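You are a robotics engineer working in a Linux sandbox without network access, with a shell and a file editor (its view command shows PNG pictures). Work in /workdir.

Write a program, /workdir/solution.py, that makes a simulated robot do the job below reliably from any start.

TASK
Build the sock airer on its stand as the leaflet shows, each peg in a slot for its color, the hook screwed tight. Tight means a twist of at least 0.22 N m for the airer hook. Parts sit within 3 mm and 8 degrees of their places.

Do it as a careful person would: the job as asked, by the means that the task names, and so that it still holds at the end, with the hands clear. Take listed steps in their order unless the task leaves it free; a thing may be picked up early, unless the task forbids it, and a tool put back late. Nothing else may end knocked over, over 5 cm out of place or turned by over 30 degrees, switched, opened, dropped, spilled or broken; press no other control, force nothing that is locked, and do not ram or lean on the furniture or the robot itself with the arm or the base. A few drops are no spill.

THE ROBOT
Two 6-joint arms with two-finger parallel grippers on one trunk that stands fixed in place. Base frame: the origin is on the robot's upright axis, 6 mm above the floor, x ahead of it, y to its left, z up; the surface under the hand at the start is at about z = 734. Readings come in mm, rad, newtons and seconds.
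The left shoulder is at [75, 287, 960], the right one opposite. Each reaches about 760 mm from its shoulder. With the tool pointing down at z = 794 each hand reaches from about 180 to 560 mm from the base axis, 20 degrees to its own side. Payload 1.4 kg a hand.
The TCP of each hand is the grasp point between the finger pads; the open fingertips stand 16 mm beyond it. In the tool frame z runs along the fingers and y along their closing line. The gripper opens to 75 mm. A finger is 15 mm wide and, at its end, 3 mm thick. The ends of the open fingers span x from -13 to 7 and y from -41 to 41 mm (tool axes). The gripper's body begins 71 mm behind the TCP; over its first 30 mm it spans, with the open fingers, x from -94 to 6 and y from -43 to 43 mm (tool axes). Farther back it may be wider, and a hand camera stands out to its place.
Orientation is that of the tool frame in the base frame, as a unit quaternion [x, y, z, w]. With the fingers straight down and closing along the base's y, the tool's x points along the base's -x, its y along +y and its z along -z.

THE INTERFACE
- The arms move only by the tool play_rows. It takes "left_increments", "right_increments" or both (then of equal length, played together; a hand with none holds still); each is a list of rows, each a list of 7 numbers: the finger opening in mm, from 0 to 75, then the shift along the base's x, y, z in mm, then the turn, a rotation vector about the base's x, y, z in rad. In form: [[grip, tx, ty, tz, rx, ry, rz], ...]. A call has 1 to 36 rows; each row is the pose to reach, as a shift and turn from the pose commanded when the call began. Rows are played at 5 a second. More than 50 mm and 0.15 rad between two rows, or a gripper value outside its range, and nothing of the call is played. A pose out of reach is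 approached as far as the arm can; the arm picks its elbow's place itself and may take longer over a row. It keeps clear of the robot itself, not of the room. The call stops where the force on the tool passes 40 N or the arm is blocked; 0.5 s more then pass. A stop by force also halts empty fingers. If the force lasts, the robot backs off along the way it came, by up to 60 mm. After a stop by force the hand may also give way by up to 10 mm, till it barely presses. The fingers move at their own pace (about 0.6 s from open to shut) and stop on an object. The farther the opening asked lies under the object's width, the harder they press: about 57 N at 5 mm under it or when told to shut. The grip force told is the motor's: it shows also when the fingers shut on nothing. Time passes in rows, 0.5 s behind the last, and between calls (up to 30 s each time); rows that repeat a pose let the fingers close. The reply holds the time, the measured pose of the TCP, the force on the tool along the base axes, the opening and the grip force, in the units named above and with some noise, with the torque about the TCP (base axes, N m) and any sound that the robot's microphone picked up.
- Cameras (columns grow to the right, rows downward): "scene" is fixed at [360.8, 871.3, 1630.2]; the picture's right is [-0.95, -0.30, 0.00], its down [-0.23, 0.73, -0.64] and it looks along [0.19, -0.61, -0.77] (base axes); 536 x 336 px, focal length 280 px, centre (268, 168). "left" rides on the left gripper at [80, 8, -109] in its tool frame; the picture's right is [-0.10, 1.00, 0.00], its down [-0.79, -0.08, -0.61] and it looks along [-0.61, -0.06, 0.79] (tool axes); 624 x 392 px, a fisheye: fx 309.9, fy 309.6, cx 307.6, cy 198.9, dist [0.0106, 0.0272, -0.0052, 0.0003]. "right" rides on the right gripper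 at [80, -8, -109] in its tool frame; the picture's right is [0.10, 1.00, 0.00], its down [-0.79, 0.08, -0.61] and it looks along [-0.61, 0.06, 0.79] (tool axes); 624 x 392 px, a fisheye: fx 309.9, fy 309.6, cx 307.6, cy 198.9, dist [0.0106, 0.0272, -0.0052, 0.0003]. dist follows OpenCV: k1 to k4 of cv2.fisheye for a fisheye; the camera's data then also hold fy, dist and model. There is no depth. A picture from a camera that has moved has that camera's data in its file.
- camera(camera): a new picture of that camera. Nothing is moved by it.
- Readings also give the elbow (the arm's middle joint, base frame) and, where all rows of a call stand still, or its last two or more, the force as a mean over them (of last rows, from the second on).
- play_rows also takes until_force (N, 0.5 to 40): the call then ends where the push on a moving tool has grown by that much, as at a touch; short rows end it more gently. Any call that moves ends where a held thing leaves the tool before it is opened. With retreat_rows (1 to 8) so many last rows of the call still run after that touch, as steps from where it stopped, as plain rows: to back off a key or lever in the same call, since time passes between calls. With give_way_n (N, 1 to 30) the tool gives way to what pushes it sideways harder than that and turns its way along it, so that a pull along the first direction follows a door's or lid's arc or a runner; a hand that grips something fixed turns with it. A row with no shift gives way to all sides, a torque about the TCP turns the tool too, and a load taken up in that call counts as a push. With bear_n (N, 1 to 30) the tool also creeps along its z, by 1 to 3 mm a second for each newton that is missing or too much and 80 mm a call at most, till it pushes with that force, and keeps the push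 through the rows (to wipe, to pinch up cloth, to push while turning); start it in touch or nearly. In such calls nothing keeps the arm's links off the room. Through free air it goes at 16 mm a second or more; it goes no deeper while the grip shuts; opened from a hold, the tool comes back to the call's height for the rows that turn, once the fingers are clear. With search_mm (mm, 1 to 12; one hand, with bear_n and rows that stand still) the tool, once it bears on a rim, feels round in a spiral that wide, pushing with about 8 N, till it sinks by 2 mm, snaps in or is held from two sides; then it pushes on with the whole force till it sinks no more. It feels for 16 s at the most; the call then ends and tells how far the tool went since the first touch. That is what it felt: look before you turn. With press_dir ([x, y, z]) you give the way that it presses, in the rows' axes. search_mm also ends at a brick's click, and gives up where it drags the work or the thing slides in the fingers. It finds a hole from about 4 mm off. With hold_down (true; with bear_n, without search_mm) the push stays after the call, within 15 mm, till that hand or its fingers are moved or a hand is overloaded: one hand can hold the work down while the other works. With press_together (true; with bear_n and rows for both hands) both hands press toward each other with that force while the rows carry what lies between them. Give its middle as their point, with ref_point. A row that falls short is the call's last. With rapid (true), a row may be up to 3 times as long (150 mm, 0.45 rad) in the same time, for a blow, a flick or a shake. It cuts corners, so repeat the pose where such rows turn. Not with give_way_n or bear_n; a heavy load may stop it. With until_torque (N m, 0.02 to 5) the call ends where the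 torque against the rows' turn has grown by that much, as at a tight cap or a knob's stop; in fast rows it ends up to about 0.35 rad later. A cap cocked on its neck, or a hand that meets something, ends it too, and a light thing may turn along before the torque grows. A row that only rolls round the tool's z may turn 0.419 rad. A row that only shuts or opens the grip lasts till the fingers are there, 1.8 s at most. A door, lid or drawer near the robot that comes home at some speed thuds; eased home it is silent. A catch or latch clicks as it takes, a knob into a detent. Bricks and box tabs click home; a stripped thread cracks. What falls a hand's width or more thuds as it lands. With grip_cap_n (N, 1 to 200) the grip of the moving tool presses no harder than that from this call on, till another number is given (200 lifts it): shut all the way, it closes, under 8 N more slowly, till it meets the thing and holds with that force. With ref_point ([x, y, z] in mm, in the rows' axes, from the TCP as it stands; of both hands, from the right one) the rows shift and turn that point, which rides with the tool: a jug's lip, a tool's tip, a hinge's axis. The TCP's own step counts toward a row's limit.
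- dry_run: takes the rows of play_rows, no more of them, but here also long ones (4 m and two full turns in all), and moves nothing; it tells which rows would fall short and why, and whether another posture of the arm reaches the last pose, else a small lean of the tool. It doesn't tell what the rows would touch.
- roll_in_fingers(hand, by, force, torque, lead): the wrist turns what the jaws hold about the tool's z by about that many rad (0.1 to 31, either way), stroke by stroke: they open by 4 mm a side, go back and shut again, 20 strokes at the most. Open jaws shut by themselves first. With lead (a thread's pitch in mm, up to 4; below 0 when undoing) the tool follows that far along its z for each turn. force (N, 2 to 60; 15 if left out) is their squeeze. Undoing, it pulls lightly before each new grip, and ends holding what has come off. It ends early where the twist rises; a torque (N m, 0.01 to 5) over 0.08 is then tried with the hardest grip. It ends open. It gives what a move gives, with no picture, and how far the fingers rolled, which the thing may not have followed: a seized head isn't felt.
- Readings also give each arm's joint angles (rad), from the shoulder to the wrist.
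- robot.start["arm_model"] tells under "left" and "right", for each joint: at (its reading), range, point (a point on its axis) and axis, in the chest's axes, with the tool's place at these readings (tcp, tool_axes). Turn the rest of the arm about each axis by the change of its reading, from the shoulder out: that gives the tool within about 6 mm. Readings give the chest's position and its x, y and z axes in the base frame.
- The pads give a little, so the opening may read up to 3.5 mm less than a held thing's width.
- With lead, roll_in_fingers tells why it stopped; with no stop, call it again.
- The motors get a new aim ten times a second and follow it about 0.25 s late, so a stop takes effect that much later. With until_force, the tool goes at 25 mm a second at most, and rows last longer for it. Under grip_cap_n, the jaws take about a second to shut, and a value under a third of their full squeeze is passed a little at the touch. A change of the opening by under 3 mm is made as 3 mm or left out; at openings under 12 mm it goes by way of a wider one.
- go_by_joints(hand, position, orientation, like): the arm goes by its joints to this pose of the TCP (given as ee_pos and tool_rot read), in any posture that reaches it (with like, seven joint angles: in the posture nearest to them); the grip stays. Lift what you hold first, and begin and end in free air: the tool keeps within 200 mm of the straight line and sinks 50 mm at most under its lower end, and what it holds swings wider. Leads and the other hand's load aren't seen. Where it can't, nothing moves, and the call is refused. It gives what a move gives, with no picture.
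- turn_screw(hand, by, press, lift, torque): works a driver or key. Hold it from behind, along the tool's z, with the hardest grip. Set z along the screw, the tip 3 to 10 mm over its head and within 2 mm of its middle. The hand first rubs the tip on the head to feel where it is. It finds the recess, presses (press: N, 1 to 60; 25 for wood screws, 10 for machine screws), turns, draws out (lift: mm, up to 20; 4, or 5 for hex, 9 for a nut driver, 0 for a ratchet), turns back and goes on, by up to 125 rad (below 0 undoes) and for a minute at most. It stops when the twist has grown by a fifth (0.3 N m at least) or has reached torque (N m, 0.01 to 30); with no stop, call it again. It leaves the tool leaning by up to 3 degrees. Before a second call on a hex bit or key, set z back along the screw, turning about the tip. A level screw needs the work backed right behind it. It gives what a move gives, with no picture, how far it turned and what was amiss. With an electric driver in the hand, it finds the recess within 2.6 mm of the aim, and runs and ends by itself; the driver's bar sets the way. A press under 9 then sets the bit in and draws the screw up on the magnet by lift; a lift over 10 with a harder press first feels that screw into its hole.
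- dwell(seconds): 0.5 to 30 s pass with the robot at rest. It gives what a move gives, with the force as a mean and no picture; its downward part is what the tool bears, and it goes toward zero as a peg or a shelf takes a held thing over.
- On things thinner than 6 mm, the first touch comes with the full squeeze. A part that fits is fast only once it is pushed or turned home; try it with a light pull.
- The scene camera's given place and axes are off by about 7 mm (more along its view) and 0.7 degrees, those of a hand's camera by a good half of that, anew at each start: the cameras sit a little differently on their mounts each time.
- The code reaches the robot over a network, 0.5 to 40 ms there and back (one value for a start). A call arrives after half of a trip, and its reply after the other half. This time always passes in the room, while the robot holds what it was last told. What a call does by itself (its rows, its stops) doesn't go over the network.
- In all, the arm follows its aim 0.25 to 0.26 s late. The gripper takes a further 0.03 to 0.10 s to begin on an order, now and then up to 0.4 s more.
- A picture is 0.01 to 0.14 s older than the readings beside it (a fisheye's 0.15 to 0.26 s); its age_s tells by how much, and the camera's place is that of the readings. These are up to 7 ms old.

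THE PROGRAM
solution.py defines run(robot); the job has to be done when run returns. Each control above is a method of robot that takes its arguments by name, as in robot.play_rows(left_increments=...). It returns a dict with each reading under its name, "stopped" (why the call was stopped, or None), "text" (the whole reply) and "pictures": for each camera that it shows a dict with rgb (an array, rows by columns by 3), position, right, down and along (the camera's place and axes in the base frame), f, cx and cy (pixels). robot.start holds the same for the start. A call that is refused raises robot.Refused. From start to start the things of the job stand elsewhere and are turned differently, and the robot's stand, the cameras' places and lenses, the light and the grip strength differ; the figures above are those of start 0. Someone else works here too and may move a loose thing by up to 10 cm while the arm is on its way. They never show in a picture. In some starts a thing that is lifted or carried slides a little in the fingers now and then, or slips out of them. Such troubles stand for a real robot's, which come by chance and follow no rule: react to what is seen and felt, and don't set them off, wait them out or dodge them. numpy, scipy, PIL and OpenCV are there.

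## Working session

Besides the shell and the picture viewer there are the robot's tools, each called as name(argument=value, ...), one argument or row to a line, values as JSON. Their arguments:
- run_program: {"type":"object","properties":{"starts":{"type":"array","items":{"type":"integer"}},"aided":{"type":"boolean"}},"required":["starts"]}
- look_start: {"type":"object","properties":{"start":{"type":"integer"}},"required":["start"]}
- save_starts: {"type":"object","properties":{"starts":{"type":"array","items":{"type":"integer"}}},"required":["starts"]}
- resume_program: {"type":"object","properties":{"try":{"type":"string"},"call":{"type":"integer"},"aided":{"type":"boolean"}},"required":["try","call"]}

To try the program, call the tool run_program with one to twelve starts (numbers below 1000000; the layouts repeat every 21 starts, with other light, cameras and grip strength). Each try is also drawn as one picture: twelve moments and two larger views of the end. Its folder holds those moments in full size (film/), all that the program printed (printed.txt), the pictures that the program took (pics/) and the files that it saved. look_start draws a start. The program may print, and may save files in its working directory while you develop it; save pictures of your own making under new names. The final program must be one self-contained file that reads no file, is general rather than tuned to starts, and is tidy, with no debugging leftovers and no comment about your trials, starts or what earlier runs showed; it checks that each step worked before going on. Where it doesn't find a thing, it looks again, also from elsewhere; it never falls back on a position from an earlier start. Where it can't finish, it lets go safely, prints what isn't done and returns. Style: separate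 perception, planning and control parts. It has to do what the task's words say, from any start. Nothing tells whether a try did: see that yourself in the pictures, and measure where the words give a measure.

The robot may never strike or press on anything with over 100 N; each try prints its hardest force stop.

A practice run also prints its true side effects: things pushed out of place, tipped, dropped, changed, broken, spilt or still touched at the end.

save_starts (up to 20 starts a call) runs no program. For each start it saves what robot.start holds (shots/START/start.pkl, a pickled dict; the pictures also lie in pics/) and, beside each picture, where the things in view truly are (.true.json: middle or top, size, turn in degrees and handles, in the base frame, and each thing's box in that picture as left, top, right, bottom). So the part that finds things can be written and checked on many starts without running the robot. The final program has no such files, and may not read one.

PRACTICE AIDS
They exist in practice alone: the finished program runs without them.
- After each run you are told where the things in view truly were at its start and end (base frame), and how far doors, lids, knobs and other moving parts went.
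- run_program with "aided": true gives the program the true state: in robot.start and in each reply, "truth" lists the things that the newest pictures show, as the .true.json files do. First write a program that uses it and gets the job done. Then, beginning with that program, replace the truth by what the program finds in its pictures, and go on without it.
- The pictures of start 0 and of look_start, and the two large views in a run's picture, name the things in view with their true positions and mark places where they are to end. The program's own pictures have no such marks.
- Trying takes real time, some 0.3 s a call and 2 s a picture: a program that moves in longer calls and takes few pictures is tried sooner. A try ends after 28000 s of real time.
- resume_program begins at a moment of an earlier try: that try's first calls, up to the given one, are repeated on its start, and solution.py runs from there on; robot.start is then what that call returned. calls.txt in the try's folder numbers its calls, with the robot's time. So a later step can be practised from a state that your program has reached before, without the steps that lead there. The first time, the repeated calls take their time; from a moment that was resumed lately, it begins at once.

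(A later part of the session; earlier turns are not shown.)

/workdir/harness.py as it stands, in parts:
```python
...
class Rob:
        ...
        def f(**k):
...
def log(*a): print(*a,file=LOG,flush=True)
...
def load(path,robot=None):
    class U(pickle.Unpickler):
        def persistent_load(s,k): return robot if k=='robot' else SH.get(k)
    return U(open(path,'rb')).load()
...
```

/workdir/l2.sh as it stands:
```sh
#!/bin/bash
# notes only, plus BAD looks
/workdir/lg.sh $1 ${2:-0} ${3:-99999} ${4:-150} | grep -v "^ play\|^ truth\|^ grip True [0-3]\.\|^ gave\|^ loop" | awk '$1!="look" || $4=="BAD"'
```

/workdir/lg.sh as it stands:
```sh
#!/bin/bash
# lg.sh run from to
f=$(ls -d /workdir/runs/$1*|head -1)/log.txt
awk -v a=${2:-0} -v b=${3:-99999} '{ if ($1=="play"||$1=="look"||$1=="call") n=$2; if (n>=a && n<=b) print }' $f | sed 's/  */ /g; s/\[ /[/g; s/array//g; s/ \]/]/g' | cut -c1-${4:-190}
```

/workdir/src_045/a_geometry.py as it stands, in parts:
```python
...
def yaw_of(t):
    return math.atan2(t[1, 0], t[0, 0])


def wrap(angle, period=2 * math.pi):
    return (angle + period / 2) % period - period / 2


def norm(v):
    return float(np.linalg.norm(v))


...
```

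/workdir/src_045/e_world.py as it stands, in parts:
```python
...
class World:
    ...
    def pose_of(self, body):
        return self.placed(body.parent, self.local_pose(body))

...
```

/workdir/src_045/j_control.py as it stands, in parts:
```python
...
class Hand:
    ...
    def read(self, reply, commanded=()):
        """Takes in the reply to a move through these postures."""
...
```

```bash
cd /workdir && cat > t86.py <<'E'
"""bar yaw against the spine through a run: truth (1 deg steps) and estimate"""
from dbg import *
for run in sys.argv[1:]:
    lines=open(f'runs/{run}/log.txt').read().split('\n')
    marks={l.split('Done: ')[1][:14]:int(l.split()[1]) for l in lines if 'PRINT' in l and 'Done' in l}
    fs=sorted(glob.glob(f'runs/{run}/dbg/*.pkl'));ns=np.array([int(f[-8:-4]) for f in fs])
    print(run)
    a=marks['the cross bars'];b=marks['the hook screw']
    for n in [a,marks['the cover stri'],b,*np.linspace(b,ns[-1],8)[1:]]:
        k=np.searchsorted(ns,n,'right')-1
        W,arm,post,pic=load(fs[k]);T=pic['truth']
        sp=[b for b in W.bodies if b.name=='spine'][0];S=W.pose_of(sp)
        bars=sorted([b for b in W.bodies if b.name=='cross bar'],key=lambda b:b.local[0,3])
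        ts=[t for t in T if 'spine' in t['name']];o=[]
        for bar in bars:
            tb=[t for t in T if t['name']=='cross bar' and norm(np.array(t['centre'][:2])-W.pose_of(bar)[:2,3])<20]
            o.append('%5.1f/%3s'%(wrap(yaw_of(bar.local)-math.pi/2,math.pi)/DEG,'%d'%((tb[0]['yaw']-ts[0]['yaw'])%180-90) if tb and ts else '-'))
        print('  ',ns[k],*o,'spine %.1f'%(wrap(yaw_of(sp.local),math.pi)/DEG))
E
python3 t86.py 045_start12 045_start19 045_start0; cat src/j_control.py
```

```text
045_start12
   245  -0.0/  0  -0.3/  0   0.0/  0 spine 0.3
   305  -0.4/ -1  -0.7/ -1  -0.5/ -1 spine 0.0
   476  -1.0/ -1  -1.4/ -1  -1.4/ -1 spine -0.5
   558  -1.2/ -1  -1.6/ -2  -1.7/ -2 spine 0.1
   634  -1.6/ -1  -1.8/ -2  -2.3/ -2 spine 0.3
   729  -1.4/ -1  -1.7/ -2  -0.4/  0 spine 0.1
   814  -1.3/ -1  -1.6/ -2  -0.4/  0 spine 0.4
   899  -1.4/ -1  -1.8/ -2   2.4/  2 spine 0.3
   968  -2.9/ -3  -1.0/ -2   2.4/  2 spine 0.2
   1069  -2.4/ -3  -1.4/ -2   2.4/  2 spine -0.1
045_start19
   224  -0.3/ -1   0.2/  0   0.0/  0 spine 0.4
   259  -0.3/  0   0.3/  0   0.1/  0 spine 0.3
   445  -0.9/ -2  -0.4/ -1  -0.5/ -1 spine -0.1
   532  -2.0/ -2  -1.4/ -1  -1.8/ -1 spine 0.1
   621  -1.3/ -1  -1.4/ -1  -0.3/  0 spine -0.2
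   707   0.5/  1  -1.3/ -1   0.8/  1 spine -0.0
   788   0.6/  1  -2.1/ -2   0.8/  1 spine 0.2
   885   1.3/  2  -2.2/ -2   2.0/  3 spine 0.1
   961   2.1/  3  -2.4/ -2   1.8/  3 spine 0.2
   1062   2.3/  2  -1.9/ -2   2.4/  2 spine -0.6
045_start0
   277   0.1/  0   0.1/  0   0.0/ -2 spine -0.4
   312  -0.3/  0  -0.2/  0  -1.3/ -2 spine 0.6
   561  -0.6/ -2  -0.3/ -1  -1.5/ -2 spine -0.1
   662  -1.3/ -1  -0.9/ -1  -2.2/ -2 spine -0.0
   760  -1.9/ -1  -0.9/ -1   1.4/  2 spine 0.1
   863  -1.9/ -2  -0.8/ -1   1.5/  2 spine 0.0
   965  -2.0/ -2  -0.9/ -1   2.3/  2 spine -0.4
   1053   0.5/  1  -1.1/ -1   2.3/  3 spine 0.3
   1160   0.3/  1  -1.0/ -1  -2.2/ -2 spine 0.1
   1272   0.7/  1  -0.7/ -1   0.2/  0 spine 0.1
# =============================================================================
# Control: one hand's moves, on soft joints with friction.
# =============================================================================

MOST_ROWS = 36
VERTICAL_STIFFNESS = 0.33  # N per mm
HOME_PUSH, HARDEST_PUSH = 12.0, 20.0
MOST_LEAN, ROCKING = 4 * DEG, 3.5 * DEG


class Trouble(Exception):
    """A step that didn't work out and can be tried again."""


class Stuck(Exception):
    """A step that can't be done."""


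class OutOfTime(Exception):
    """The job has met with too much trouble to go on."""


class Hand:
    def __init__(self, robot, world, side):
        self.robot, self.world, self.side, self.arm = robot, world, side, world.arms[side]
        self.reply, self.grip = robot.start, FULL_GAP
        self.view = self.held = self.held_width = self.planned = self.first_hold = self.taken_from = None
        self.aim, self.aim_is_sure = self.arm.joints_from(robot.start), True
        world.postures[self.arm] = Posture(self.aim, np.zeros(6), robot.start[side + '_finger_gap'])
        data = robot.start['pictures'][side]
        axes = Rotation.from_matrix(np.array([data['right'], data['down'], data['along']]).T).as_matrix()
        self.arm.camera_mount = inv(self.arm.fk(self.aim)) @ pose(data['position'], axes)
        self.lens = Lens(data)

    @property
    def q(self):
        return self.world.postures[self.arm].q

    @property
    def gap(self):
        return self.world.postures[self.arm].gap

    @property
    def tool(self):
        return self.world.tool(self.arm)

    @property
    def hold(self):
        """The tool's pose in the held part's frame. A peg may lean about its tip, so that the tool keeps the attitude planned for it."""
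        tool, tip = inv(self.held.local), -Z * PEG_REACH * self.world.scale
        lean = rotvec(self.planned[:3, :3] @ tool[:3, :3].T) * (self.held.shape in PEGS.values())
        return pose(tip, rot(unit(lean) * min(norm(lean), MOST_LEAN))) @ pose(-tip) @ tool

    @property
    def grasp(self):
        return self.hold, 0.0, self.held_width

    def look(self):
        data = self.robot.camera(camera=self.side)['pictures'][self.side]
        return View(self.arm, self.world.postures[self.arm], Picture(data, self.arm.mount(), self.gap))

    def read(self, reply, commanded=()):
        """Takes in the reply to a move through these postures."""
        before, q = self.world.postures[self.arm], self.arm.joints_from(reply)
        last_way = before.last_way
        for step in (np.diff(commanded, axis=0) if np.abs(q - before.q).max() > 0.05 and len(commanded) > 1 else [q - before.q]):
            last_way = np.clip(last_way + step / 0.0015, -1, 1)
        self.reply, self.world.postures[self.arm] = reply, Posture(q, last_way, reply[self.side + '_finger_gap'])
        if reply['stopped'] or 'out of reach' in reply['text']:
            self.aim, self.aim_is_sure = q - self.arm.lead_for(q, reply[self.side + '_ft_force']), False
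        if self.held and self.gap < self.held_width - 4.5:
            body, self.held = self.held, None
            self.world.lose(body)
            raise Trouble(f'the {body.name} slipped out of the fingers')

    def play(self, aims, **options):
        """Plays rows that command these postures. Only a stop that was asked for may cut them short."""
        for first in range(0, len(aims), MOST_ROWS):
            part, here = aims[first:first + MOST_ROWS], self.arm.fk(self.aim)
            rows = [[float(self.grip), *difference(t, here).tolist()] for t in self.arm.fk(part)]
            reply = self.robot.play_rows(**{self.side + '_increments': rows}, **options)
            self.aim = part[-1]
            self.read(reply, part)
            if reply['stopped'] and 'until_torque' in options:
                return
            if reply['stopped']:
                raise Trouble(reply['stopped'])

    def realign(self):
        """After a stop or a shortfall the robot's command is known only roughly; this sets it anew, in free air."""
        if not self.aim_is_sure or norm(self.exerted([0, 1, 2])) > 8:
            q, t = self.q, self.arm.fk(self.q)
            with contextlib.suppress(self.robot.Refused):
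                reply = self.robot.go_by_joints(hand=self.side, position=t[:3, 3].tolist(), like=list(self.reply[self.side + '_joint angles']),
                                                orientation=Rotation.from_matrix(t[:3, :3]).as_quat().tolist())
                note('realigned', (self.arm.joints_from(reply) - q) / DEG)
                self.aim, self.aim_is_sure = q, True
                self.read(reply)

    def travel(self, waypoints):
        self.realign()
        path = joint_line(self.arm, [self.aim, *waypoints[1:]])
        self.play(np.r_[path[:-1], np.linspace(path[-2] if len(path) > 1 else self.aim, path[-1], 6)[[3, 5]]])
        self.realign()
        if norm((self.arm.fk(self.q) - self.arm.fk(path[-1]))[:3, 3]) > 30:
            raise Trouble(f'the {self.side} arm fell short')

    def set_grip(self, gap, **options):
        self.grip = float(np.clip(gap, 0, FULL_GAP))
        self.play(np.array([self.aim] * 3), **options)

    def exerted(self, components):
        """The force or twist that best explains by how much the command leads, friction included."""
        leads = self.arm.jacobian(self.q)[components] / STIFFNESS / FRICTION_LEAD
        return np.linalg.lstsq(leads.T, (self.aim - self.q) / FRICTION_LEAD, rcond=None)[0]

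    @property
    def push(self):
        return -self.exerted([0, 1, 2])[2]

    @property
    def twist(self):
        return self.exerted([0, 1, 2, 5])[3]

    def line_to(self, tool, step):
        d = difference(tool, self.tool)
        rows = max(1, math.ceil(max(norm(d[:3]) / step, norm(d[3:]) / 0.08)))
        return [nudged(self.tool, d * (k + 1) / rows) for k in range(rows)]

    def glide(self, tools, push=0.0, twist=0.0, pulls=0.0, **options):
        """Moves through these true poses, pushing down so hard and allowing for the joints' friction."""
        q = self.arm.readings_for(np.array([self.tool, *tools]))
        q += self.q - q[0]
        leads = [self.arm.lead_for(one, force, twist) for one, force in zip(q[1:], np.broadcast_to(pulls - push * Z, (len(tools), 3)))]
        self.play_smoothly(q[1:] + leads + FRICTION_LEAD * np.tanh(np.diff(q, axis=0) / 0.004), **options)

    def play_smoothly(self, aims, **options):
        aims = np.clip(aims, self.arm.low, self.arm.high)
        self.play(joint_line(self.arm, [self.aim, *aims], 14, 0.12), **options)

    def move_to(self, tool, push=0.0, step=10.0):
        self.glide(self.line_to(tool, step), push)

    def press(self, push):
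        """Pushes straight down where the tool is, and no longer to any side."""
        self.glide([self.tool], push)

    def nudge(self, d, step=10.0):
        """Shifts and turns the command, which goes on leading as it does."""
        q = self.arm.readings_for(np.array([self.tool, *self.line_to(nudged(self.tool, d), step)]))
        self.play_smoothly(self.aim + q[1:] - q[0])

    def settle(self, tool, tolerance=0.5, tries=7):
        """Works the tool up to a pose against the joints' friction. Tells whether it got there."""
        for attempt in range(tries + 1):
            d = difference(tool, self.tool)
            if max(norm(d[:2]), abs(d[2]) / 2.5, 100 * norm(d[3:])) < tolerance * (1 + attempt / 10):
                return True
            if attempt == tries or (attempt and norm(self.exerted([0, 1, 2])) > 6):
                break
            self.nudge(d * (1 if norm(d[:3]) > 5 else 0.6))
        return norm(d[:3]) < 2.5

    def lower(self, tool, tip, guided, push, enough=0.0):
        """Goes down toward a pose until it stops, and returns the height left.

        Until pins or a slot take over at the height `guided`, it steers the point `tip` of the tool frame.
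        """
        patience = 0.6
        for _ in range(45):
            d = difference(tool @ pose(tip), self.tool @ pose(tip))
            height = -d[2]
            if height < enough and guided:
                break
            if self.push > 3.0 or height < 0:
                before = self.tool[2, 3]
                self.nudge(np.r_[0, 0, min(0, (self.push - push) / VERTICAL_STIFFNESS), 0, 0, 0])
                if before - self.tool[2, 3] < 2 or height < 1.5:
                    break
            elif height > guided - 3:
                waiting = 0 < height - guided < 4 and guided and norm(d[:2]) + 50 * abs(d[5]) > patience
                patience += 0.07 * waiting
                down = 0.3 if waiting else np.clip((height - guided) / 2, 2.5, 8)
                self.nudge(difference(nudged(self.tool @ pose(tip), np.r_[0.6 * d[:2], -down, 0.5 * d[3:]]) @ pose(-tip), self.tool))
            else:
                self.nudge(np.r_[0, 0, -min(height + 4, 14), 0, 0, 0], 5)
        return self.tool[2, 3] - tool[2, 3]

    def rub(self, tool, push, widest):
        """Circles about a pose under a light push until the tool sinks or has strayed that far."""
        self.press(push)
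        height, turn = self.tool[2, 3] - tool[2, 3], np.arange(1, 9) / 8
        for lap in range(1, 9):
            circle = (lap + turn) * np.exp(2j * math.pi * turn)
            self.glide(shifted(tool, np.c_[circle.real, circle.imag, np.full(8, height)]), push)
            if self.tool[2, 3] - tool[2, 3] < height - 2.5 or norm((self.tool - tool)[:2, 3]) > widest:
                break

    def rock(self, push):
        """Sways the tool round and round under a push, which frees a peg that has jammed askew."""
        ways, pivot = np.r_[ring(1, 0, 6), ring(1, 0, 6), ring(0.5, 0, 4), np.zeros((2, 3))], self.tool[:3, 3] - 25 * Z
        self.glide([pose(pivot, rot(ROCKING * np.cross(Z, way))) @ shifted(self.tool, -pivot) for way in ways], push, pulls=2.5 * ways)

    def push_home(self, tool, loose, no_farther=False):
        """Pushes down to a pose against a snug fit, and on until it sinks no more. Above the height `loose` nothing should resist."""
        def height():
            return self.tool[2, 3] - tool[2, 3]

        before, push, lowest = np.inf, HOME_PUSH, 3 if no_farther else -20
        for _ in range(20):
            if height() < max(lowest, -8) or self.push > 10 or self.push > 7 and (height() > loose or before - height() < 5):
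                break
            before = height()
            self.move_to(shifted(tool, Z * (before - 9)), max(self.push, 1.0), 3.5)
        before = np.inf
        for _ in range(10):
            if not lowest < height() < loose:
                break
            self.rock(push)
            note('rocked %.0f N' % push, 'to %.1f' % height())
            if before - height() < 0.8:
                if height() < 0 or push >= HARDEST_PUSH:
                    break
                push += 4
            before = height()

    def is_caught(self):
        """Tells whether the tool stays put when it pulls lightly to either side."""
        start, q = self.tool, self.q
        for pull in (2, 3, 4, -2, -3, -4):
            self.play_smoothly(np.array([q + self.arm.lead_for(q, pull * start[:3, 1] - 1.5 * Z)]))
            if abs((self.tool - start)[:3, 3] @ start[:3, 1]) > 5:
                return False
        self.play_smoothly(np.array([q + self.arm.lead_for(q, -1.5 * Z)]))
        return True

    def rise(self, height):
        self.move_to(shifted(self.tool, Z * height), -1.0 if self.held else 0.0)
```

```bash
cd /workdir && cat src/h_grasps.py
```

```text
# =============================================================================
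# Planning 2: ways to hold a part, and which of them take it from where it is to where it belongs.
# =============================================================================

JAW_PLAY, HOOK_PLAY, HOVER = 12.0, 30.0, 22.0
TIP_REACH, TIP_HALF_WIDTH, MOST_TILT = 15.5, 6.0, 64
HANDY_REACH, FINGER_REACH = 440.0, 740.0
REGRASP_COST, OVERHANG_COST, MISHAP_COST, TILTED_TURN_COST, MOST_LEGS = 3.0, 5.0, 0.7, 7.0, 4


@dataclass
class Grasps:
    """Tool poses in the part's frame, what speaks against each, and the part's width between the pads."""
    tools: np.ndarray
    costs: np.ndarray
    widths: np.ndarray
    upright_only: np.ndarray

    @staticmethod
    def of(found, upright_only=()):
        every = [*upright_only, *found]
        return Grasps(*(np.array([one[k] for one in every]) for k in range(3)), np.arange(len(every)) < len(upright_only))


def pinches(point, closing, width, rooms, cost=0.0, step=4):
    """Pinches about a point, tilted about the closing line. For each (up, room), the tips stay within that room under the point."""
    up = unit(rooms[0][0] - closing * (closing @ rooms[0][0]))
    for y, tilt in itertools.product((closing, -closing), np.arange(-MOST_TILT, MOST_TILT + 1, step) * DEG):
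        r = np.c_[np.cross(y, -up), y, -up] @ rot(Y * tilt)
        backs = [TIP_REACH + (TIP_HALF_WIDTH * abs(way @ r[:, 0]) - room) / -(way @ r[:, 2]) for way, room in rooms if way @ r[:, 2] < -0.4]
        yield pose(point - max([3.0, *backs]) * r[:, 2], r), cost + 0.8 * (tilt + 10 * DEG) ** 2, width


def pinches_of(shape, scale, up):
    """How a part can be pinched while this direction of its frame points up."""
    found = []
    if shape is HOOK:
        point, width, on_face = scale * Z * KNOB_HEIGHT / 2, 1.93 * scale * KNOB_RADIUS, (Z, scale * KNOB_HEIGHT / 2 - 3)
        if up[2] > UPRIGHT:
            for closing in ring(1, 0)[2:5]:
                found += pinches(point, closing, width, [on_face])
        else:
            for lean in (0, -15 * DEG, 15 * DEG):
                room = scale * KNOB_RADIUS - 5 - 20 * abs(lean)
                found += pinches(point, rot(Z * lean) @ unit(np.cross(up, Z)), width, [(up, room), on_face], 3 * abs(lean))
            found += pinches(scale * Z * KNOB_TOP / 2 + 9 * unit(up * (1, 1, 0)), Z, scale * KNOB_TOP, [(up, 4.5)], 0.8)
    elif shape in PEGS.values():
        size = scale * np.array(CAP)
        for k, closing in enumerate((X, Y)):
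            if abs(up[k]) < 0.75:
                rooms = [(up, size[1 - k] / 2 - 2)] * int(up[2] < UPRIGHT) + [(Z, size[2] / 2 - 3.5)]
                found += pinches(Z * size[2] / 2, closing, size[k], rooms, cost=1 - k)
    elif abs(up[1]) < up[2]:
        size = scale * (shape.bounds[0, 1] - shape.bounds[0, 0])
        for x in np.linspace(9 - size[0] / 2, size[0] / 2 - 9, 2 * round(size[0] / 30) + 1):
            found += pinches(np.array([x, 0, size[2] / 2]), Y, size[1], [(up, size[2] / 2 - 2)], (x / 110) ** 2, 8)
    alone = Space(-np.inf, [(shape, np.eye(4), scale)], fixtures=())
    return [one for one in found if alone.clearance(one[0], gripper_balls(one[2] + JAW_PLAY)) > 1.5]


@dataclass(eq=False)
class Station:
    """Where a part is taken or let go."""
    parent: object  # None is the table; an arm already holds the part
    local: np.ndarray
    place: np.ndarray
    depth: float = 0.0  # over which pins or a slot guide the part
    cost: float = 0.0
    play: float = JAW_PLAY
    body: Body = None
    turn: float = 0.0  # that the part has to be given there, clockwise
    rest: np.ndarray = None  # where it comes to rest on its parent
    push: object = None  # the first of the pushes that get it there
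    righted: np.ndarray = None  # where it stands after being let go leaning

    @property
    def lift(self):
        return self.depth + HOVER

    def tools(self, grasps, which, step):
        """The tool's poses for some of the grasps, over the part's turn."""
        turned = [nudged(self.place, np.r_[0, 0, 0, -Z * turn]) for turn in np.linspace(0, self.turn, 1 + math.ceil(self.turn / step))]
        tools = np.array(turned)[:, None] @ grasps.tools[which]
        return tools if self.righted is None else np.where(grasps.upright_only[which, None, None], self.righted @ grasps.tools[which], tools)


@dataclass
class Leg:
    arm: Arm
    grasp: np.ndarray
    width: float
    source: Station
    goal: Station


def strain(arm, tools, reserve=1.0):
    """What speaks against these tool poses; infinite out of reach. The reserve is for a part that shifts in the fingers."""
    q = arm.readings_for(tools, 1)
    slack, lean = arm.slack(q), np.abs(q[..., 4] - math.pi / 2)
    wrist, room = np.linalg.norm((arm.chain(q)[..., 3, :] - arm.foot)[..., :2], axis=-1), np.zeros(slack.shape)
    room[slack > 0] = arm.self_room(q[slack > 0])
    cost = 2 * np.maximum(0, 0.9 - q[..., 2]) + 3 * np.maximum(0, 0.25 - slack) + 0.3 * lean ** 2 + 3 * np.maximum(0, lean - 1)
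    within = (slack > 0.02 + 0.04 * reserve) & (q[..., 2] > ELBOW_MIN + 0.18 * reserve) & (wrist > 170) & (room > 17 + 8 * reserve)
    return np.where(within, cost + 0.04 * np.maximum(0, 60 - room), np.inf)


def room_for(space, arm, gap, tool, lift):
    """The gripper's clearance at a pose and straight above it. The fingertips may come a little closer."""
    balls = gripper_balls(gap, arm.sign)
    tips = balls[:, 2] > 8
    room = space.clearance(tool, balls[tips]) + 1
    for height in np.linspace(0, lift, 2 + int(lift / 25)):
        if room > 0:
            room = min(room, space.clearance(shifted(tool, Z * height), balls[~tips]))
    return room


def cheapest_chain(table, first, between, last, direct):
    """The cost and the (station, way, station) legs of the best chain in a table of costs by station and way of holding."""
    rows, arrived, trail, best = first, np.zeros(len(first)), [], (np.inf, [])
    for _ in range(MOST_LEGS):
        options = arrived[:, None] + table[rows]
        holding, origin = options.min(0), rows[options.argmin(0)]
        ends = holding + table[last]
        if ends.min() < best[0] and (trail or direct):
            goal, way = np.unravel_index(ends.argmin(), ends.shape)
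            legs = [(origin[way], way, last[goal])]
            for earlier_origin, ways in trail[::-1]:
                way = ways[legs[0][0] - between[0]]
                legs.insert(0, (earlier_origin[way], way, legs[0][0]))
            best = ends.min(), legs
        if not len(between) or best[0] < holding.min() + REGRASP_COST:
            break
        options = holding + table[between]
        trail.append((origin, options.argmin(1)))
        rows, arrived = between, options.min(1) + REGRASP_COST
    return best


def cost_table(arms, grasps, space, stations, reserve):
    """What speaks against each way of holding at each station, as far as that can be told without looking for collisions."""
    balls = gripper_balls(grasps.widths.min() + JAW_PLAY)[-40:]
    heights = np.array([apply(tool, balls[:, :3]) for tool in grasps.tools])
    table = np.full((len(stations), len(arms), len(grasps.tools)), np.inf)
    for rows, station in zip(table, stations):
        up = station.place[2]
        fit = ((heights @ up[:3] + up[3] - balls[:, 3]).min(1) > space.floor) & ~(grasps.upright_only & (up[2] < UPRIGHT))
        if station.turn:
            fit &= -grasps.tools[:, 2, 2] > math.cos(MOST_TILT * DEG)
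        tools = station.tools(grasps, fit, 1.1)
        costs = grasps.costs[fit] / 2 + station.cost + MISHAP_COST * space.risk(tools[0]) ** 2
        costs += TILTED_TURN_COST * (1 + tools[0, :, 2, 2]) * (station.turn > 0)
        tools = np.r_[tools, shifted(tools[:1], Z * station.lift)]
        rows[:, fit] = [strain(arm, tools, reserve).max(0) + costs for arm in arms]
    return table.reshape(len(stations), -1)


def plan_route(arms, grasps, space, sources, goals, stops=(), later_space=None, reserve=1.0):
    """The cost and the legs of the best way from a source to a goal, by way of stops where needed.

    A source on an arm is held with the last of the grasps.
    With a later space, the part has to go to a stop first, and all but its first pick-up has to fit into that space.
    """
    if not goals or not sources or not len(grasps.tools):
        return np.inf, []
    stations, count, checked = [*sources, *goals, *stops], len(grasps.tools), set()
    first, last, between = np.split(np.arange(len(stations)), [len(sources), len(sources) + len(goals)])
    reserve *= not isinstance(sources[0].parent, Arm)
    table = cost_table(arms, grasps, space, stations, reserve)
    if not reserve:
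        way = (arms.index(sources[0].parent) + 1) * count - 1
        table[0], table[0, way] = np.inf, 0
        checked.add((0, way))
    while True:
        cost, legs = cheapest_chain(table, first, between, last, direct=not later_space)
        unchecked = {(k, way) for a, way, b in legs for k in (a, b)} - checked
        if not unchecked:
            return cost, [Leg(arms[way // count], grasps.tools[way % count], grasps.widths[way % count], stations[a], stations[b])
                          for a, way, b in legs]
        checked |= unchecked
        for k, way in unchecked:
            station, (arm, grasp) = stations[k], divmod(way, count)
            room = functools.partial(room_for, space if k in first else later_space or space, arms[arm], grasps.widths[grasp] + station.play)
            tools = station.tools(grasps, [grasp], 0.3)[:, 0]
            least = min(room(tool, station.lift) for tool in tools)
            cost = 0.12 * max(0, 10 - least) + OVERHANG_COST * (room(tools[0], 130) < min(2, least - 2))
            table[k, way] += cost if least > 3 * reserve - 1 else np.inf


def plan_strokes(arms, space, centre, scale):
    """For the knob of a hook at this place: the arm, the grasp and the run of yaws that turn it farthest at one go."""
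    yaws, best = np.arange(0, 360, 6) * DEG, (-np.inf, None)
    for arm, (grasp, cost, width) in itertools.product(arms, pinches_of(HOOK, scale, Z)):
        if grasp[1, 1] < 0.99:
            continue
        tools = poses(centre, turns(2, yaws)) @ grasp
        free = strain(arm, tools) < 1.45
        free[free] = [room_for(space, arm, width + HOOK_PLAY, tool, 0) > 2 for tool in tools[free]]
        runs = [np.argmin(np.r_[np.roll(free, -k), False]) for k in range(len(yaws))]
        k = np.argmax(runs)
        span = (runs[k] - 1) * yaws[1]
        if span > 0.6 and min(span, math.pi) - cost > best[0]:
            spare = max(0, span - math.pi - 0.2) / 2
            best = min(span, math.pi) - cost, (arm, grasp, width, yaws[k] + spare, yaws[k] + span - spare)
    return best[1]


def plan_touch(arms, space, points, way, beside=None):
    """The arm and the pose in which shut fingers best touch one of the points from above and can follow a way from there.

    What is in the space `beside` has to be missed only at the start.
    """
    pitch, lean, roll = grid(np.arange(-32, 65, 6) * DEG, np.arange(-30, 31, 15) * DEG, np.arange(-90, 91, 45) * DEG)
    options = []
    for arm, (rank, point) in itertools.product(arms, enumerate(points)):
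        r = turns(2, math.atan2(*(point - arm.foot)[1::-1])) @ turns(1, -pitch) @ turns(0, lean) @ turns(2, roll) @ DOWN
        tools = poses(point + np.outer(np.abs(r[:, 2]) @ (TIP_HALF_WIDTH, 2, 0), Z) - (TIP_REACH - 0.5) * r[..., 2], r)
        costs = strain(arm, shifted(tools, np.array([0 * Z, Z * HOVER, way, way + Z * HOVER])[:, None]), 0.5).max(0)
        costs += 0.15 * rank + 1 + r[:, 2, 2] + 0.2 * np.abs(roll)
        options += [(cost, arm, tool) for cost, tool in zip(costs, tools) if np.isfinite(cost)]
    for _, arm, tool in sorted(options, key=lambda option: option[0]):
        balls = gripper_balls(0, arm.sign)
        path = shifted(tool, np.r_[np.linspace(way, 0 * Z, 2 + int(norm(way) / 20)), [Z * HOVER, way + Z * HOVER]])
        if all(space.clearance(one, balls[balls[:, 2] < 3]) > 3.5 for one in path) and not (beside and beside.clearance(tool, balls) < -2.5):
            return arm, tool
    return None


def free_places(top, room, balls, attitudes, arms, count):
    """Poses for a part on the table, picked from all over the cells that have room and are in easy reach; with each, the room it leaves."""
    rng = np.random.default_rng(0)
    handy = [np.abs(np.linalg.norm(top.xy - arm.foot[:2], axis=-1) - HANDY_REACH) < 190 for arm in arms]
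    cells = np.argwhere((room > 30) & np.any(handy, 0))
    if not len(cells):
        return []
    centres = top.xy[tuple(cells[rng.integers(len(cells), size=60 * count)].T)]
    places = (poses(np.c_[centres, np.zeros(len(centres))], turns(2, rng.uniform(0, 2 * math.pi, len(centres))))
              @ np.array(attitudes)[rng.integers(len(attitudes), size=len(centres))])
    points = np.einsum('nij,kj->nki', places[:, :2, :3], balls[:, :3]) + places[:, None, :2, 3]
    left = room[top.cells(points @ (1, 1j))].min(1)
    return [(places[k], left[k]) for k in np.flatnonzero(left >= 18)[:count]]


@dataclass
class Push:
    """A fingertip's push against the side of a part on the table, and the part's pose after it."""
    contact: np.ndarray
    way: np.ndarray
    place: np.ndarray
    touch: tuple = None  # the arm and the tool's first pose


def pushes(filling, place, floor, room_at, lengths=(35, 70, 120), step=5):
    """The pushes that there is room for, with places in the table's plane as complex numbers. Pushed off its middle, a part turns."""
    points = apply(place, filling) @ (1, 1j, 0)
    middle = points.mean()
    points = points - middle
    gyration, needed, rows = np.abs(points).mean() ** 2, np.minimum(room_at(middle + points[::5]) - 3, 12), []
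    for normal in np.exp(0.5j * np.angle((points ** 2).mean())) * 1j ** np.arange(4):
        depth, half = (points / -normal).real.max(), (points / normal).imag.max()
        for offset, slant in grid(half * np.linspace(-0.85, 0.85, 7) if half > 25 else [0], (0, -0.4, 0.4) if depth < 20 else [0]).T:
            rows.append((normal, normal * np.exp(1j * slant), middle + 1j * normal * offset, depth / math.cos(slant), half))
    normal, way, start, depth, half = np.array(rows).T
    centre, turn, free = middle, 0.0, True
    for length in range(step, max(lengths) + 1, step):
        facing = normal * np.exp(1j * turn)
        lever, move = ((start + length * way - centre) / facing).imag, step * way / facing
        ahead = move.real * gyration / (gyration + lever ** 2)
        centre, turn = centre + facing * (ahead + 1j * np.clip(move.imag, -ahead / 2, ahead / 2)), turn - ahead * lever / gyration
        free &= (np.abs(lever) < half.real) & (room_at(centre[:, None] + np.outer(np.exp(1j * turn), points[::5])) > needed).all(1)
        for k in np.flatnonzero(free) if length in lengths else ():
            contact, shift, before, after = (np.array([z.real, z.imag, 0]) for z in (start[k] - depth[k] * way[k], length * way[k], middle, centre[k]))
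            yield Push(contact + Z * floor, shift, flat_pose(after, turn[k]) @ shifted(place, -before))


def push_routes(arms, space, solid, room_at, most=130):
    """(cost, pose, first push) for places that a part can be pushed to in a few moves, the most promising first."""
    def distance(point):
        return min(norm((point - arm.foot)[:2]) for arm in arms)

    def drawback(route):
        points = apply(route[1], filling[::10])
        return route[0] + abs(distance(points.mean(0)) - HANDY_REACH) / 20 - np.minimum(room_at(points @ (1, 1j, 0)), 80).mean() / 10

    (shape, place, scale), beside = solid, Space(-np.inf, [solid], fixtures=())
    filling, routes, frontier, seen = scale * shape.filling(), [], [(0.0, place, None)], set()
    heights = (0, 1.25 * scale * KNOB_RADIUS) if shape is HOOK and place[2, 2] < UPRIGHT else (0,)
    for _ in range(4):
        fresh = []
        for cost, start, first in frontier:
            for push in pushes(filling, start, space.floor, room_at):
                cell = tuple((difference(push.place, place) / (25, 25, 1, 1, 1, 0.3)).round())
                if cell in seen or distance(push.contact) > FINGER_REACH:
                    continue
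                starts = [push.contact + Z * up - back * unit(push.way) for up in heights for back in (9, 17, 28)]
                push.touch = first.touch if first else plan_touch(arms, space, starts, push.way, beside)
                if push.touch:
                    seen.add(cell)
                    fresh.append((cost + 0.8 + norm(push.way) / 150 + (0 if first else space.risk(push.touch[1])), push.place, first or push))
        frontier = sorted(fresh, key=drawback)[:most]
        routes += frontier
    return sorted(routes, key=drawback)
```

```bash
cd /workdir && ./l2.sh 045_start14 60 790 170 | grep -v "^ *grip\|^left\|^seat\|^realigned" | head -90
```

```text
unsure 1.6624685229945793
PRINT 63 Done: looking round
route hook inf []
route hook 15.2 [('left', '53', 'w30', ([3.2, 11.5, 17.1]), ([459.4, 683.5, 747.4]), np.float64(1.5488587863853498)), ('left', '32', 'w30', ([-6.1, 3.5, 19.3]), ([575.2, 
push [754.1 -85.7 743.5] [-118.5 -18.9 0.] right
shoved [81.1 16.1 0.5 -18.5 174.7 -32.4]
route hook inf []
route hook 14.7 [('left', '48', 'w30', ([-2.7, -10.4, 17.8]), ([413.3, 303.1, 747.4]), np.float64(1.1638828865009572)), ('left', '32', 'w30', ([7. , -0. , 19.3]), ([575.2
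push [702.4 -101.4 743.5] [-4.3 34.7 0.] right
shoved [10.5 1.8 -1.2 -31.1 -169.1 22.]
route hook 19.5 [('right', '148', 'w30', ([4. , 6.4, -4.1]), ([392.1, 80.1, 760.2]), np.float32(1.0656475)), ('left', '90', 'w21', ([13. , 17.8, 10.6]), ([440.3, 575.4, 7
PRINT 116 Trying again: the fingers did not get round the hook
route hook 20.4 [('right', '148', 'w30', ([4.7, 5.9, -4.1]), ([417.6, 262.5, 760.5]), np.float32(0.77371836)), ('left', '90', 'w21', ([12.5, 17.5, 10.6]), ([486.4, 657.5,
 look 119 r BAD 0.83 hook:38/0.16/14/0.21 d2.1
PRINT 119 Trying again: the hook is not where it was
route hook inf []
route hook 16.9 [('left', '90', 'w21', ([-17.5, -14. , 10.6]), ([440.5, 643.6, 761.2]), np.float32(1.2352364)), ('left', '56', 'w30', ([-3.8, -12. , 16.6]), ([575. , 86.7
push [714.6 -41.3 743.5] [-23.3 -26.1 0.] right
shoved [17. 17. -16.3 79.8 -60.6 5.2]
route hook inf []
route hook 10.4 [('right', '52', 'w30', ([-10.1, -5.9, 17.3]), ([575. , 86.7, 864.8]), 2.1)]
push [690.6 -52.7 743.5] [15. -68.4 0.] right
shoved [10.7 42. -0.9 1.1 -0.7 51.3]
route hook inf []
route hook 12.2 [('left', '32', 'w30', ([-7. , 0. , 19.3]), ([575. , 86.7, 864.9]), 2.1)]
push [725.6 -80.3 743.5] [-15.5 -31.4 0.] right
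shoved [20.4 6. 0.5 -2.1 -0.5 14.1]
route cross bar 1.4 [('left', '16', 'w29', ([-46.5, 0. , 18.6]), ([574.6, 188.8, 834.2]), 0.0)]
route cross bar 1.4 [('left', '32', 'w29', ([36.3, 0. , 18.3]), ([574.6, 188.8, 834.2]), 0.0)]
route cross bar 1.8 [('left', '48', 'w29', ([54.9, 0. , 16.8]), ([574.6, 188.8, 834.2]), 0.0)]
route cover strip 7.3 [('right', '48', 'w29', ([39.9, 0. , 16.8]), ([518.7, 86.6, 846.6]), 6.0)]
route hook inf []
route hook 10.2 [('left', '32', 'w30', ([-6.1, 3.5, 19.3]), ([575. , 86.7, 864.8]), 2.1)]
push [720.9 -132.3 743.5] [7.3 34.2 0.] right
shoved [3.2 6.2 -0.2 2. 0.6 1.4]
route hook inf []
route hook 10.3 [('left', '32', 'w30', ([-7. , 0. , 19.3]), ([574.9, 86.7, 864.9]), 2.1)]
push [737.1 -64.1 743.5] [-6.5 -34.4 0.] right
shoved [12.3 12.1 -0. -0.3 -0.2 21.9]
route hook inf []
route hook 13.1 [('right', '52', 'w30', ([10.1, 5.9, 17.3]), ([574.9, 86.7, 864.9]), 2.1)]
push [743.3 -85.3 743.5] [-7.1 -34.3 0.] right
shoved [11.3 -6.7 0.8 1.3 0.4 -14.4]
route hook inf []
route hook 10.1 [('right', '52', 'w30', ([10.1, -5.9, 17.3]), ([574.9, 86.7, 864.8]), 2.1)]
push [756.2 -144. 743.5] [-12.9 32.5 0.] right
shoved [14.9 8.8 -1. -1. -0.1 -61.5]
route hook inf []
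route hook 14.2 [('right', '52', 'w30', ([11.7, -0. , 17.3]), ([574.9, 86.7, 864.7]), 2.1)]
push [751.6 -86.1 743.5] [4.7 -34.7 0.] right
shoved [18.6 -32.7 0.4 0.6 -0.9 -15.3]
route hook inf []
route hook 14.8 [('right', '44', 'w30', ([-9.9, 0. , 18.3]), ([392.5, -7.5, 743.5]), np.float32(1.0418941)), ('left', '32', 'w30', ([-6.1, 3.5, 19.3]), ([574.9, 86.7, 864
push [779.6 -138.9 743.5] [-2.5 -34.9 0.] right
 look 347 r BAD 0.50 hook:52/0.50/30/0.63 d9.3
shoved [5.2 -3.1 13.8 -98.4 40.7 71.2]
route hook inf []
route hook 16.2 [('left', '53', 'w30', ([-6.2, 10.1, 17.2]), ([417. , 616.3, 747.5]), np.float64(1.604212114105818)), ('left', '32', 'w30', ([-7. , 0. , 19.3]), ([574.9, 
push [779.7 -179.8 743.5] [-60.4 103.7 0.] right
shoved [-2.8 -2. 2.7 -5.6 9.7 -4.5]
route cross bar 1.4 [('left', '16', 'w29', ([-46.5, 0. , 18.6]), ([574.6, 188.8, 834.1]), 0.0)]
route cross bar 1.4 [('left', '32', 'w29', ([36.2, 0. , 18.3]), ([574.6, 188.8, 834.1]), 0.0)]
route cross bar 1.8 [('left', '48', 'w29', ([54.8, 0. , 16.8]), ([574.6, 188.8, 834.1]), 0.0)]
route cover strip 7.3 [('right', '48', 'w29', ([39.9, 0. , 16.8]), ([518.7, 86.6, 846.5]), 6.0)]
PRINT 389 Done: clearing the site
route spine 3.0 [('left', '48', 'w29', ([-84.6, 0. , 16.8]), ([574.8, 86.7, 819.8]), 0.0)]
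PRINT 425 Done: the spine on the stand
route cross bar 1.0 [('left', '32', 'w29', ([-36.2, 0. , 18.3]), ([574.9, 87. , 835.2]), 0.0)]
 look 430 l BAD 0.75 cross:153/0.27/53/0.21 d1.3
PRINT 430 Trying again: the cross bar is not where it was
route cross bar 1.0 [('left', '32', 'w29', ([-36.2, 0. , 18.3]), ([574.9, 86.7, 834.3]), 0.0)]
route cross bar 0.9 [('left', '32', 'w29', ([36.2, 0. , 18.3]), ([574. , 188.8, 834.9]), 0.0)]
route cross bar 1.4 [('left', '48', 'w29', ([54.8, 0. , 16.8]), ([573.1, -15.2, 834.8]), 0.0)]
PRINT 558 Done: the cross bars
route cover strip 7.3 [('right', '48', 'w29', ([39.9, 0. , 16.8]), ([518.3, 86.2, 846.9]), 6.0)]
route cover strip 2.1 [('left', '32', 'w29', ([-35.1, 0. , 18.3]), ([575.4, 85.9, 846.7]), 0.0)]
 look 593 l BAD 0.85 cover:77/0.77/6/0.33 d2.1
route cover strip 7.6 [('left', '32', 'w28', ([-35.5, 0. , 19.5]), ([447.5, 385. , 743.5]), 0.38237501553029346), ('left', '32', 'w29', ([-35.1, 0. , 18.3]), ([575.4, 85.
route cover strip 7.0 [('left', '8', 'w29', ([-42.1, 0. , 18.2]), ([519.1, 85.9, 847.1]), 6.0)]
route cover strip 2.2 [('left', '32', 'w29', ([-35.1, 0. , 18.3]), ([575.6, 85.9, 847.1]), 0.0)]
 look 643 l BAD 0.86 cover:73/0.74/6/0.17 d1.0
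route cover strip 8.3 [('left', '32', 'w28', ([-36.4, 0. , 17.3]), ([447.5, 385. , 743.5]), 0.38584040078704285), ('left', '40', 'w29', ([29.7, 0. , 17.7]), ([575.6, 85.9
route cover strip 7.0 [('left', '8', 'w29', ([-42.1, 0. , 18.2]), ([519.2, 86. , 847.6]), 6.0)]
route cover strip 2.1 [('left', '55', 'w29', ([-42.3, 0. , 15.9]), ([575.1, 86. , 848.7]), 0.0)]
route cover strip inf []
blocked 19.4
PRINT 739 Done: the cover strip
route hook inf []
route hook 19.7 [('left', '63', 'w30', ([-1.3, 14.2, 15.4]), ([429.7, 278.3, 747.4]), np.float64(1.0828742946856051)), ('left', '32', 'w30', ([6.1, 3.5, 19.3]), ([575.7, 
push [717.1 -78.7 743.5] [-16.3 31. 0.] right
```

```bash
cd /workdir && ./lg.sh 045_start14 63 125 170 | grep -v "^ truth" | cut -c1-170 | head -80; ls runs/045_start14/dbg | sed -n 1,60p | grep jpg | tr '\n' ' '
```

```text
 look 63 r 0.92 
PRINT 63 Done: looking round
route hook inf []
route hook 15.2 [('left', '53', 'w30', ([3.2, 11.5, 17.1]), ([459.4, 683.5, 747.4]), np.float64(1.5488587863853498)), ('left', '32', 'w30', ([-6.1, 3.5, 19.3]), ([575.2, 
push [754.1 -85.7 743.5] [-118.5 -18.9 0.] right
 play 64 36 21.5s tool [743.3 -80.8 798.9] f [-0.1 -0.4 -0.6] tw 0.16/0.01 F [2. 1.1 -0.6] gap 0.0 
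 look 65 r 0.84 hook:64/0.84/35/0.94 d1.7
 play 66 1 0.9s tool [743.1 -83.2 789.9] f [-0.3 -0.6 -0.7] tw 0.10/-0.04 F [-0.2 -0.3 0.7] gap 0.0 
 play 67 1 0.7s tool [743.4 -86.5 783.4] f [-0.6 -0.5 -0.4] tw 0.05/-0.00 F [1.9 2.3 -1.1] gap 0.0 
 play 68 1 0.8s tool [743.4 -87.3 778.3] f [-2.3 -0.7 -0.7] tw 0.14/-0.01 F [2.7 1.7 -1.5] gap 0.0 
 play 69 1 0.7s tool [744.9 -91.3 778.9] f [-2.5 -0.9 -1.5] tw 0.23/-0.06 F [1.4 1.2 0.1] gap 0.0 
 play 70 1 0.8s tool [744.9 -92.1 777.7] f [-3.3 -0.6 -2.] tw 0.31/-0.03 F [1.8 0.5 -0.8] gap 0.0 
 play 71 2 0.9s tool [743.3 -91.2 775.3] f [-4. -0.7 -3.2] tw 0.37/-0.00 F [-1.3 -1.2 4.1] gap 0.0 
 play 72 1 0.7s tool [743.2 -90.8 775.7] f [-4.2 -0.7 -3.1] tw 0.41/0.03 F [0.4 -1. 1.3] gap 0.0 
 play 73 20 4.5s tool [625. -103.1 773.5] f [-1.3 0.1 1.] tw -0.09/-0.02 F [1.8 1.2 -1.7] gap 0.0 
 play 74 3 1.2s tool [628.5 -99.3 797.4] f [-0.5 -0.1 0.2] tw 0.09/-0.00 F [0.5 1.2 -2.2] gap 0.0 
 play 75 36 8.2s tool [566.1 -83.7 880.6] f [0.7 0.2 -1.3] tw -0.02/-0.04 F [0.2 0.4 0.1] gap 75.1 
 look 76 r 0.70 hook:49/0.00/29/0.00 d3.0
 play 77 31 8.1s tool [590. -267.2 920.5] f [-0.1 -0.1 0.3] tw 0.09/0.01 F [-0.2 -0.5 0.9] gap 75.1 
 look 78 r 0.80 hook:61/0.00/35/0.00 d2.1
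 play 79 22 5.9s tool [429.8 -107.3 866.1] f [-1.2 -0.2 1.8] tw -0.07/-0.03 F [3.5 2.1 -0.7] gap 75.1 
 look 80 r 0.79 hook:49/0.00/33/0.00 d2.1
shoved [81.1 16.1 0.5 -18.5 174.7 -32.4]
route hook inf []
route hook 14.7 [('left', '48', 'w30', ([-2.7, -10.4, 17.8]), ([413.3, 303.1, 747.4]), np.float64(1.1638828865009572)), ('left', '32', 'w30', ([7. , -0. , 19.3]), ([575.2
push [702.4 -101.4 743.5] [-4.3 34.7 0.] right
 play 81 17 20.8s tool [694.1 -107. 787.9] f [1.6 0.4 -1.7] tw 0.01/-0.01 F [2.1 1.3 0.3] gap 0.0 
 look 82 r 0.78 hook:39/0.74/25/0.68 d2.9
 play 83 1 0.9s tool [693.2 -108.3 778.8] f [0.6 0.3 -1.3] tw -0.00/0.01 F [-0.1 0.6 0.6] gap 0.0 
 play 84 1 0.7s tool [691.2 -109.4 766.1] f [0.3 0.1 -0.6] tw 0.02/0.02 F [-2.9 0.2 0.5] gap 0.0 
 play 85 1 0.7s tool [693. -109.1 763.3] f [1.3 0.3 -1.4] tw 0.03/-0.01 F [-4.5 -2.8 1.8] gap 0.0 
 play 86 1 0.9s tool [695.1 -109.4 761.2] f [1.2 0.3 -1.3] tw 0.04/0.04 F [3.4 1.3 -0.7] gap 0.0 
 play 87 1 0.7s tool [696.1 -109.5 761.] f [1.5 0.3 -1.7] tw 0.08/0.01 F [-0.1 -0.2 1.4] gap 0.0 
 play 88 1 0.7s tool [696.3 -109.8 759.9] f [1.7 0.3 -1.8] tw 0.06/0.01 F [-3. 0.1 0.2] gap 0.0 
 play 89 1 0.7s tool [696.6 -110.1 759.5] f [1.8 0.3 -1.9] tw 0.06/-0.02 F [-1.3 0.2 3.5] gap 0.0 
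 play 90 1 0.7s tool [696.8 -110.8 759.5] f [2.2 0.4 -2.4] tw 0.06/-0.00 F [-0.4 0.6 2.5] gap 0.0 
 play 91 1 0.8s tool [696.5 -110.2 758.9] f [1.6 0.3 -2.3] tw 0.06/0.01 F [-0.1 0.6 3.8] gap 0.0 
 play 92 1 0.7s tool [696.3 -110.5 758.7] f [1.7 0.4 -2.5] tw -0.04/0.04 F [-1.9 -0.5 3.5] gap 0.0 
 play 93 1 0.7s tool [695.8 -110.1 758.8] f [2.2 0.5 -3.1] tw -0.04/-0.01 F [-1.4 -0.6 3.2] gap 0.0 
 play 94 1 0.7s tool [695.8 -110. 758.9] f [2.2 0.5 -3.] tw -0.04/-0.01 F [-2. -1.3 2.2] gap 0.0 
 play 95 7 2.0s tool [691.3 -90.9 758.7] f [0.3 3.3 -3.2] tw 0.00/0.03 F [-3.1 -3.7 2.4] gap 0.0 
 play 96 5 1.5s tool [687.2 -74.3 778.7] f [-0.8 0.1 0.6] tw 0.01/-0.00 F [1. 0.5 -0.8] gap 0.0 
 play 97 32 7.3s tool [648.6 -128.7 872.8] f [1.5 0.4 -1.7] tw 0.04/-0.01 F [1. 0.2 0.4] gap 75.1 
 look 98 r 0.83 
 play 100 38 10.0s tool [632.5 -71.1 880.6] f [0.5 0.3 -1.] tw -0.01/-0.00 F [2.2 0.6 1.] gap 75.1 
 look 101 r 0.82 
 play 102 30 6.8s tool [181.5 -547.7 1028.5] f [-0.3 0.2 0.8] tw 0.02/-0.01 F [0.3 -0.7 0.9] gap 75.1 
 play 104 43 143.3s tool [517. -109.6 873.8] f [0.7 -0.1 -1.] tw -0.10/-0.02 F [0.7 -0.9 0.5] gap 75.1 
 look 105 l 0.91 
shoved [10.5 1.8 -1.2 -31.1 -169.1 22.]
route hook 19.5 [('right', '148', 'w30', ([4. , 6.4, -4.1]), ([392.1, 80.1, 760.2]), np.float32(1.0656475)), ('left', '90', 'w21', ([13. , 17.8, 10.6]), ([440.3, 575.4, 7
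 play 107 43 18.7s tool [174.2 550.5 1026.8] f [0.2 -0.1 0.4] tw -0.03/-0.01 F [0.8 2.5 1.1] gap 75.1 
 play 109 39 37.2s tool [706.1 -69. 801.6] f [-0.4 -0.1 -0.4] tw -0.06/-0.07 F [5.5 1.3 0.2] gap 42.2 
 look 110 r 0.89 hook:40/0.72/14/0.79 d1.4
 play 111 2 1.2s tool [704.2 -69.9 779.8] f [-2.2 -0.9 0.6] tw 0.01/0.03 F [-6.4 -1. 1.3] gap 42.2 
 play 112 1 0.7s tool [704.8 -67.3 781.4] f [-3.2 -1.5 1.2] tw 0.07/0.03 F [-1.1 -0.7 0.5] gap 42.2 
 play 113 2 1.0s tool [703.7 -67.5 766.8] f [-4.1 -2.1 1.8] tw 0.11/-0.01 F [-3.2 -1.3 1.] gap 42.2 
 look 114 r 0.90 hook:36/0.72/14/0.71 d3.8
 play 115 2 1.8s tool [694.2 -64.1 764.6] f [-4.8 -2.7 2.3] tw 0.07/0.04 F [-2.5 -0.8 1.4] gap 42.2 
 play 116 4 1.4s tool [690.3 -66.3 761.2] f [-5. -3.1 -1.6] tw 0.11/0.07 F [1.4 1.1 3.6] gap 41.8 
PRINT 116 Trying again: the fingers did not get round the hook
 play 117 8 2.1s tool [691.6 -70.3 791.3] f [-1.3 -0.9 1.1] tw 0.00/-0.01 F [-1.5 0. 0.3] gap 42.2 
route hook 20.4 [('right', '148', 'w30', ([4.7, 5.9, -4.1]), ([417.6, 262.5, 760.5]), np.float32(0.77371836)), ('left', '90', 'w21', ([12.5, 17.5, 10.6]), ([486.4, 657.5,
 play 118 3 6.4s tool [705.2 -70.6 794.7] f [1.5 0.8 -0.8] tw 0.07/0.05 F [0.2 -0.4 -1.1] gap 42.2 
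 look 119 r BAD 0.83 hook:38/0.16/14/0.21 d2.1
PRINT 119 Trying again: the hook is not where it was
 play 120 14 4.6s tool [598.7 -102. 866.3] f [-1.4 0.1 0.9] tw 0.03/-0.02 F [3.4 0.7 -1.7] gap 75.1 
 look 121 r 0.97 
 play 122 12 3.2s tool [637.5 -211.1 878.3] f [0.7 0.2 -0.8] tw -0.08/-0.01 F [0.6 0.3 0.] gap 75.1 
 look 123 r 0.84 
 play 124 28 6.4s tool [182.5 -545.9 1028.4] f [-0.2 0.1 0.6] tw -0.07/0.01 F [0.9 0.8 0.2] gap 75.1 
0051.jpg 0053.jpg 0055.jpg 0059.jpg 0061.jpg 0063.jpg 0065.jpg 0076.jpg 0078.jpg 0080.jpg 0082.jpg 0098.jpg 0101.jpg 0105.jpg 0110.jpg 0114.jpg 0119.jpg 0121.jpg 0123.jpg 0127.jpg 0129.jpg 0133.jpg 0162.jpg 0164.jpg 0166.jpg 0168.jpg 0182.jpg 0185.jpg 0189.jpg 0193.jpg 
```

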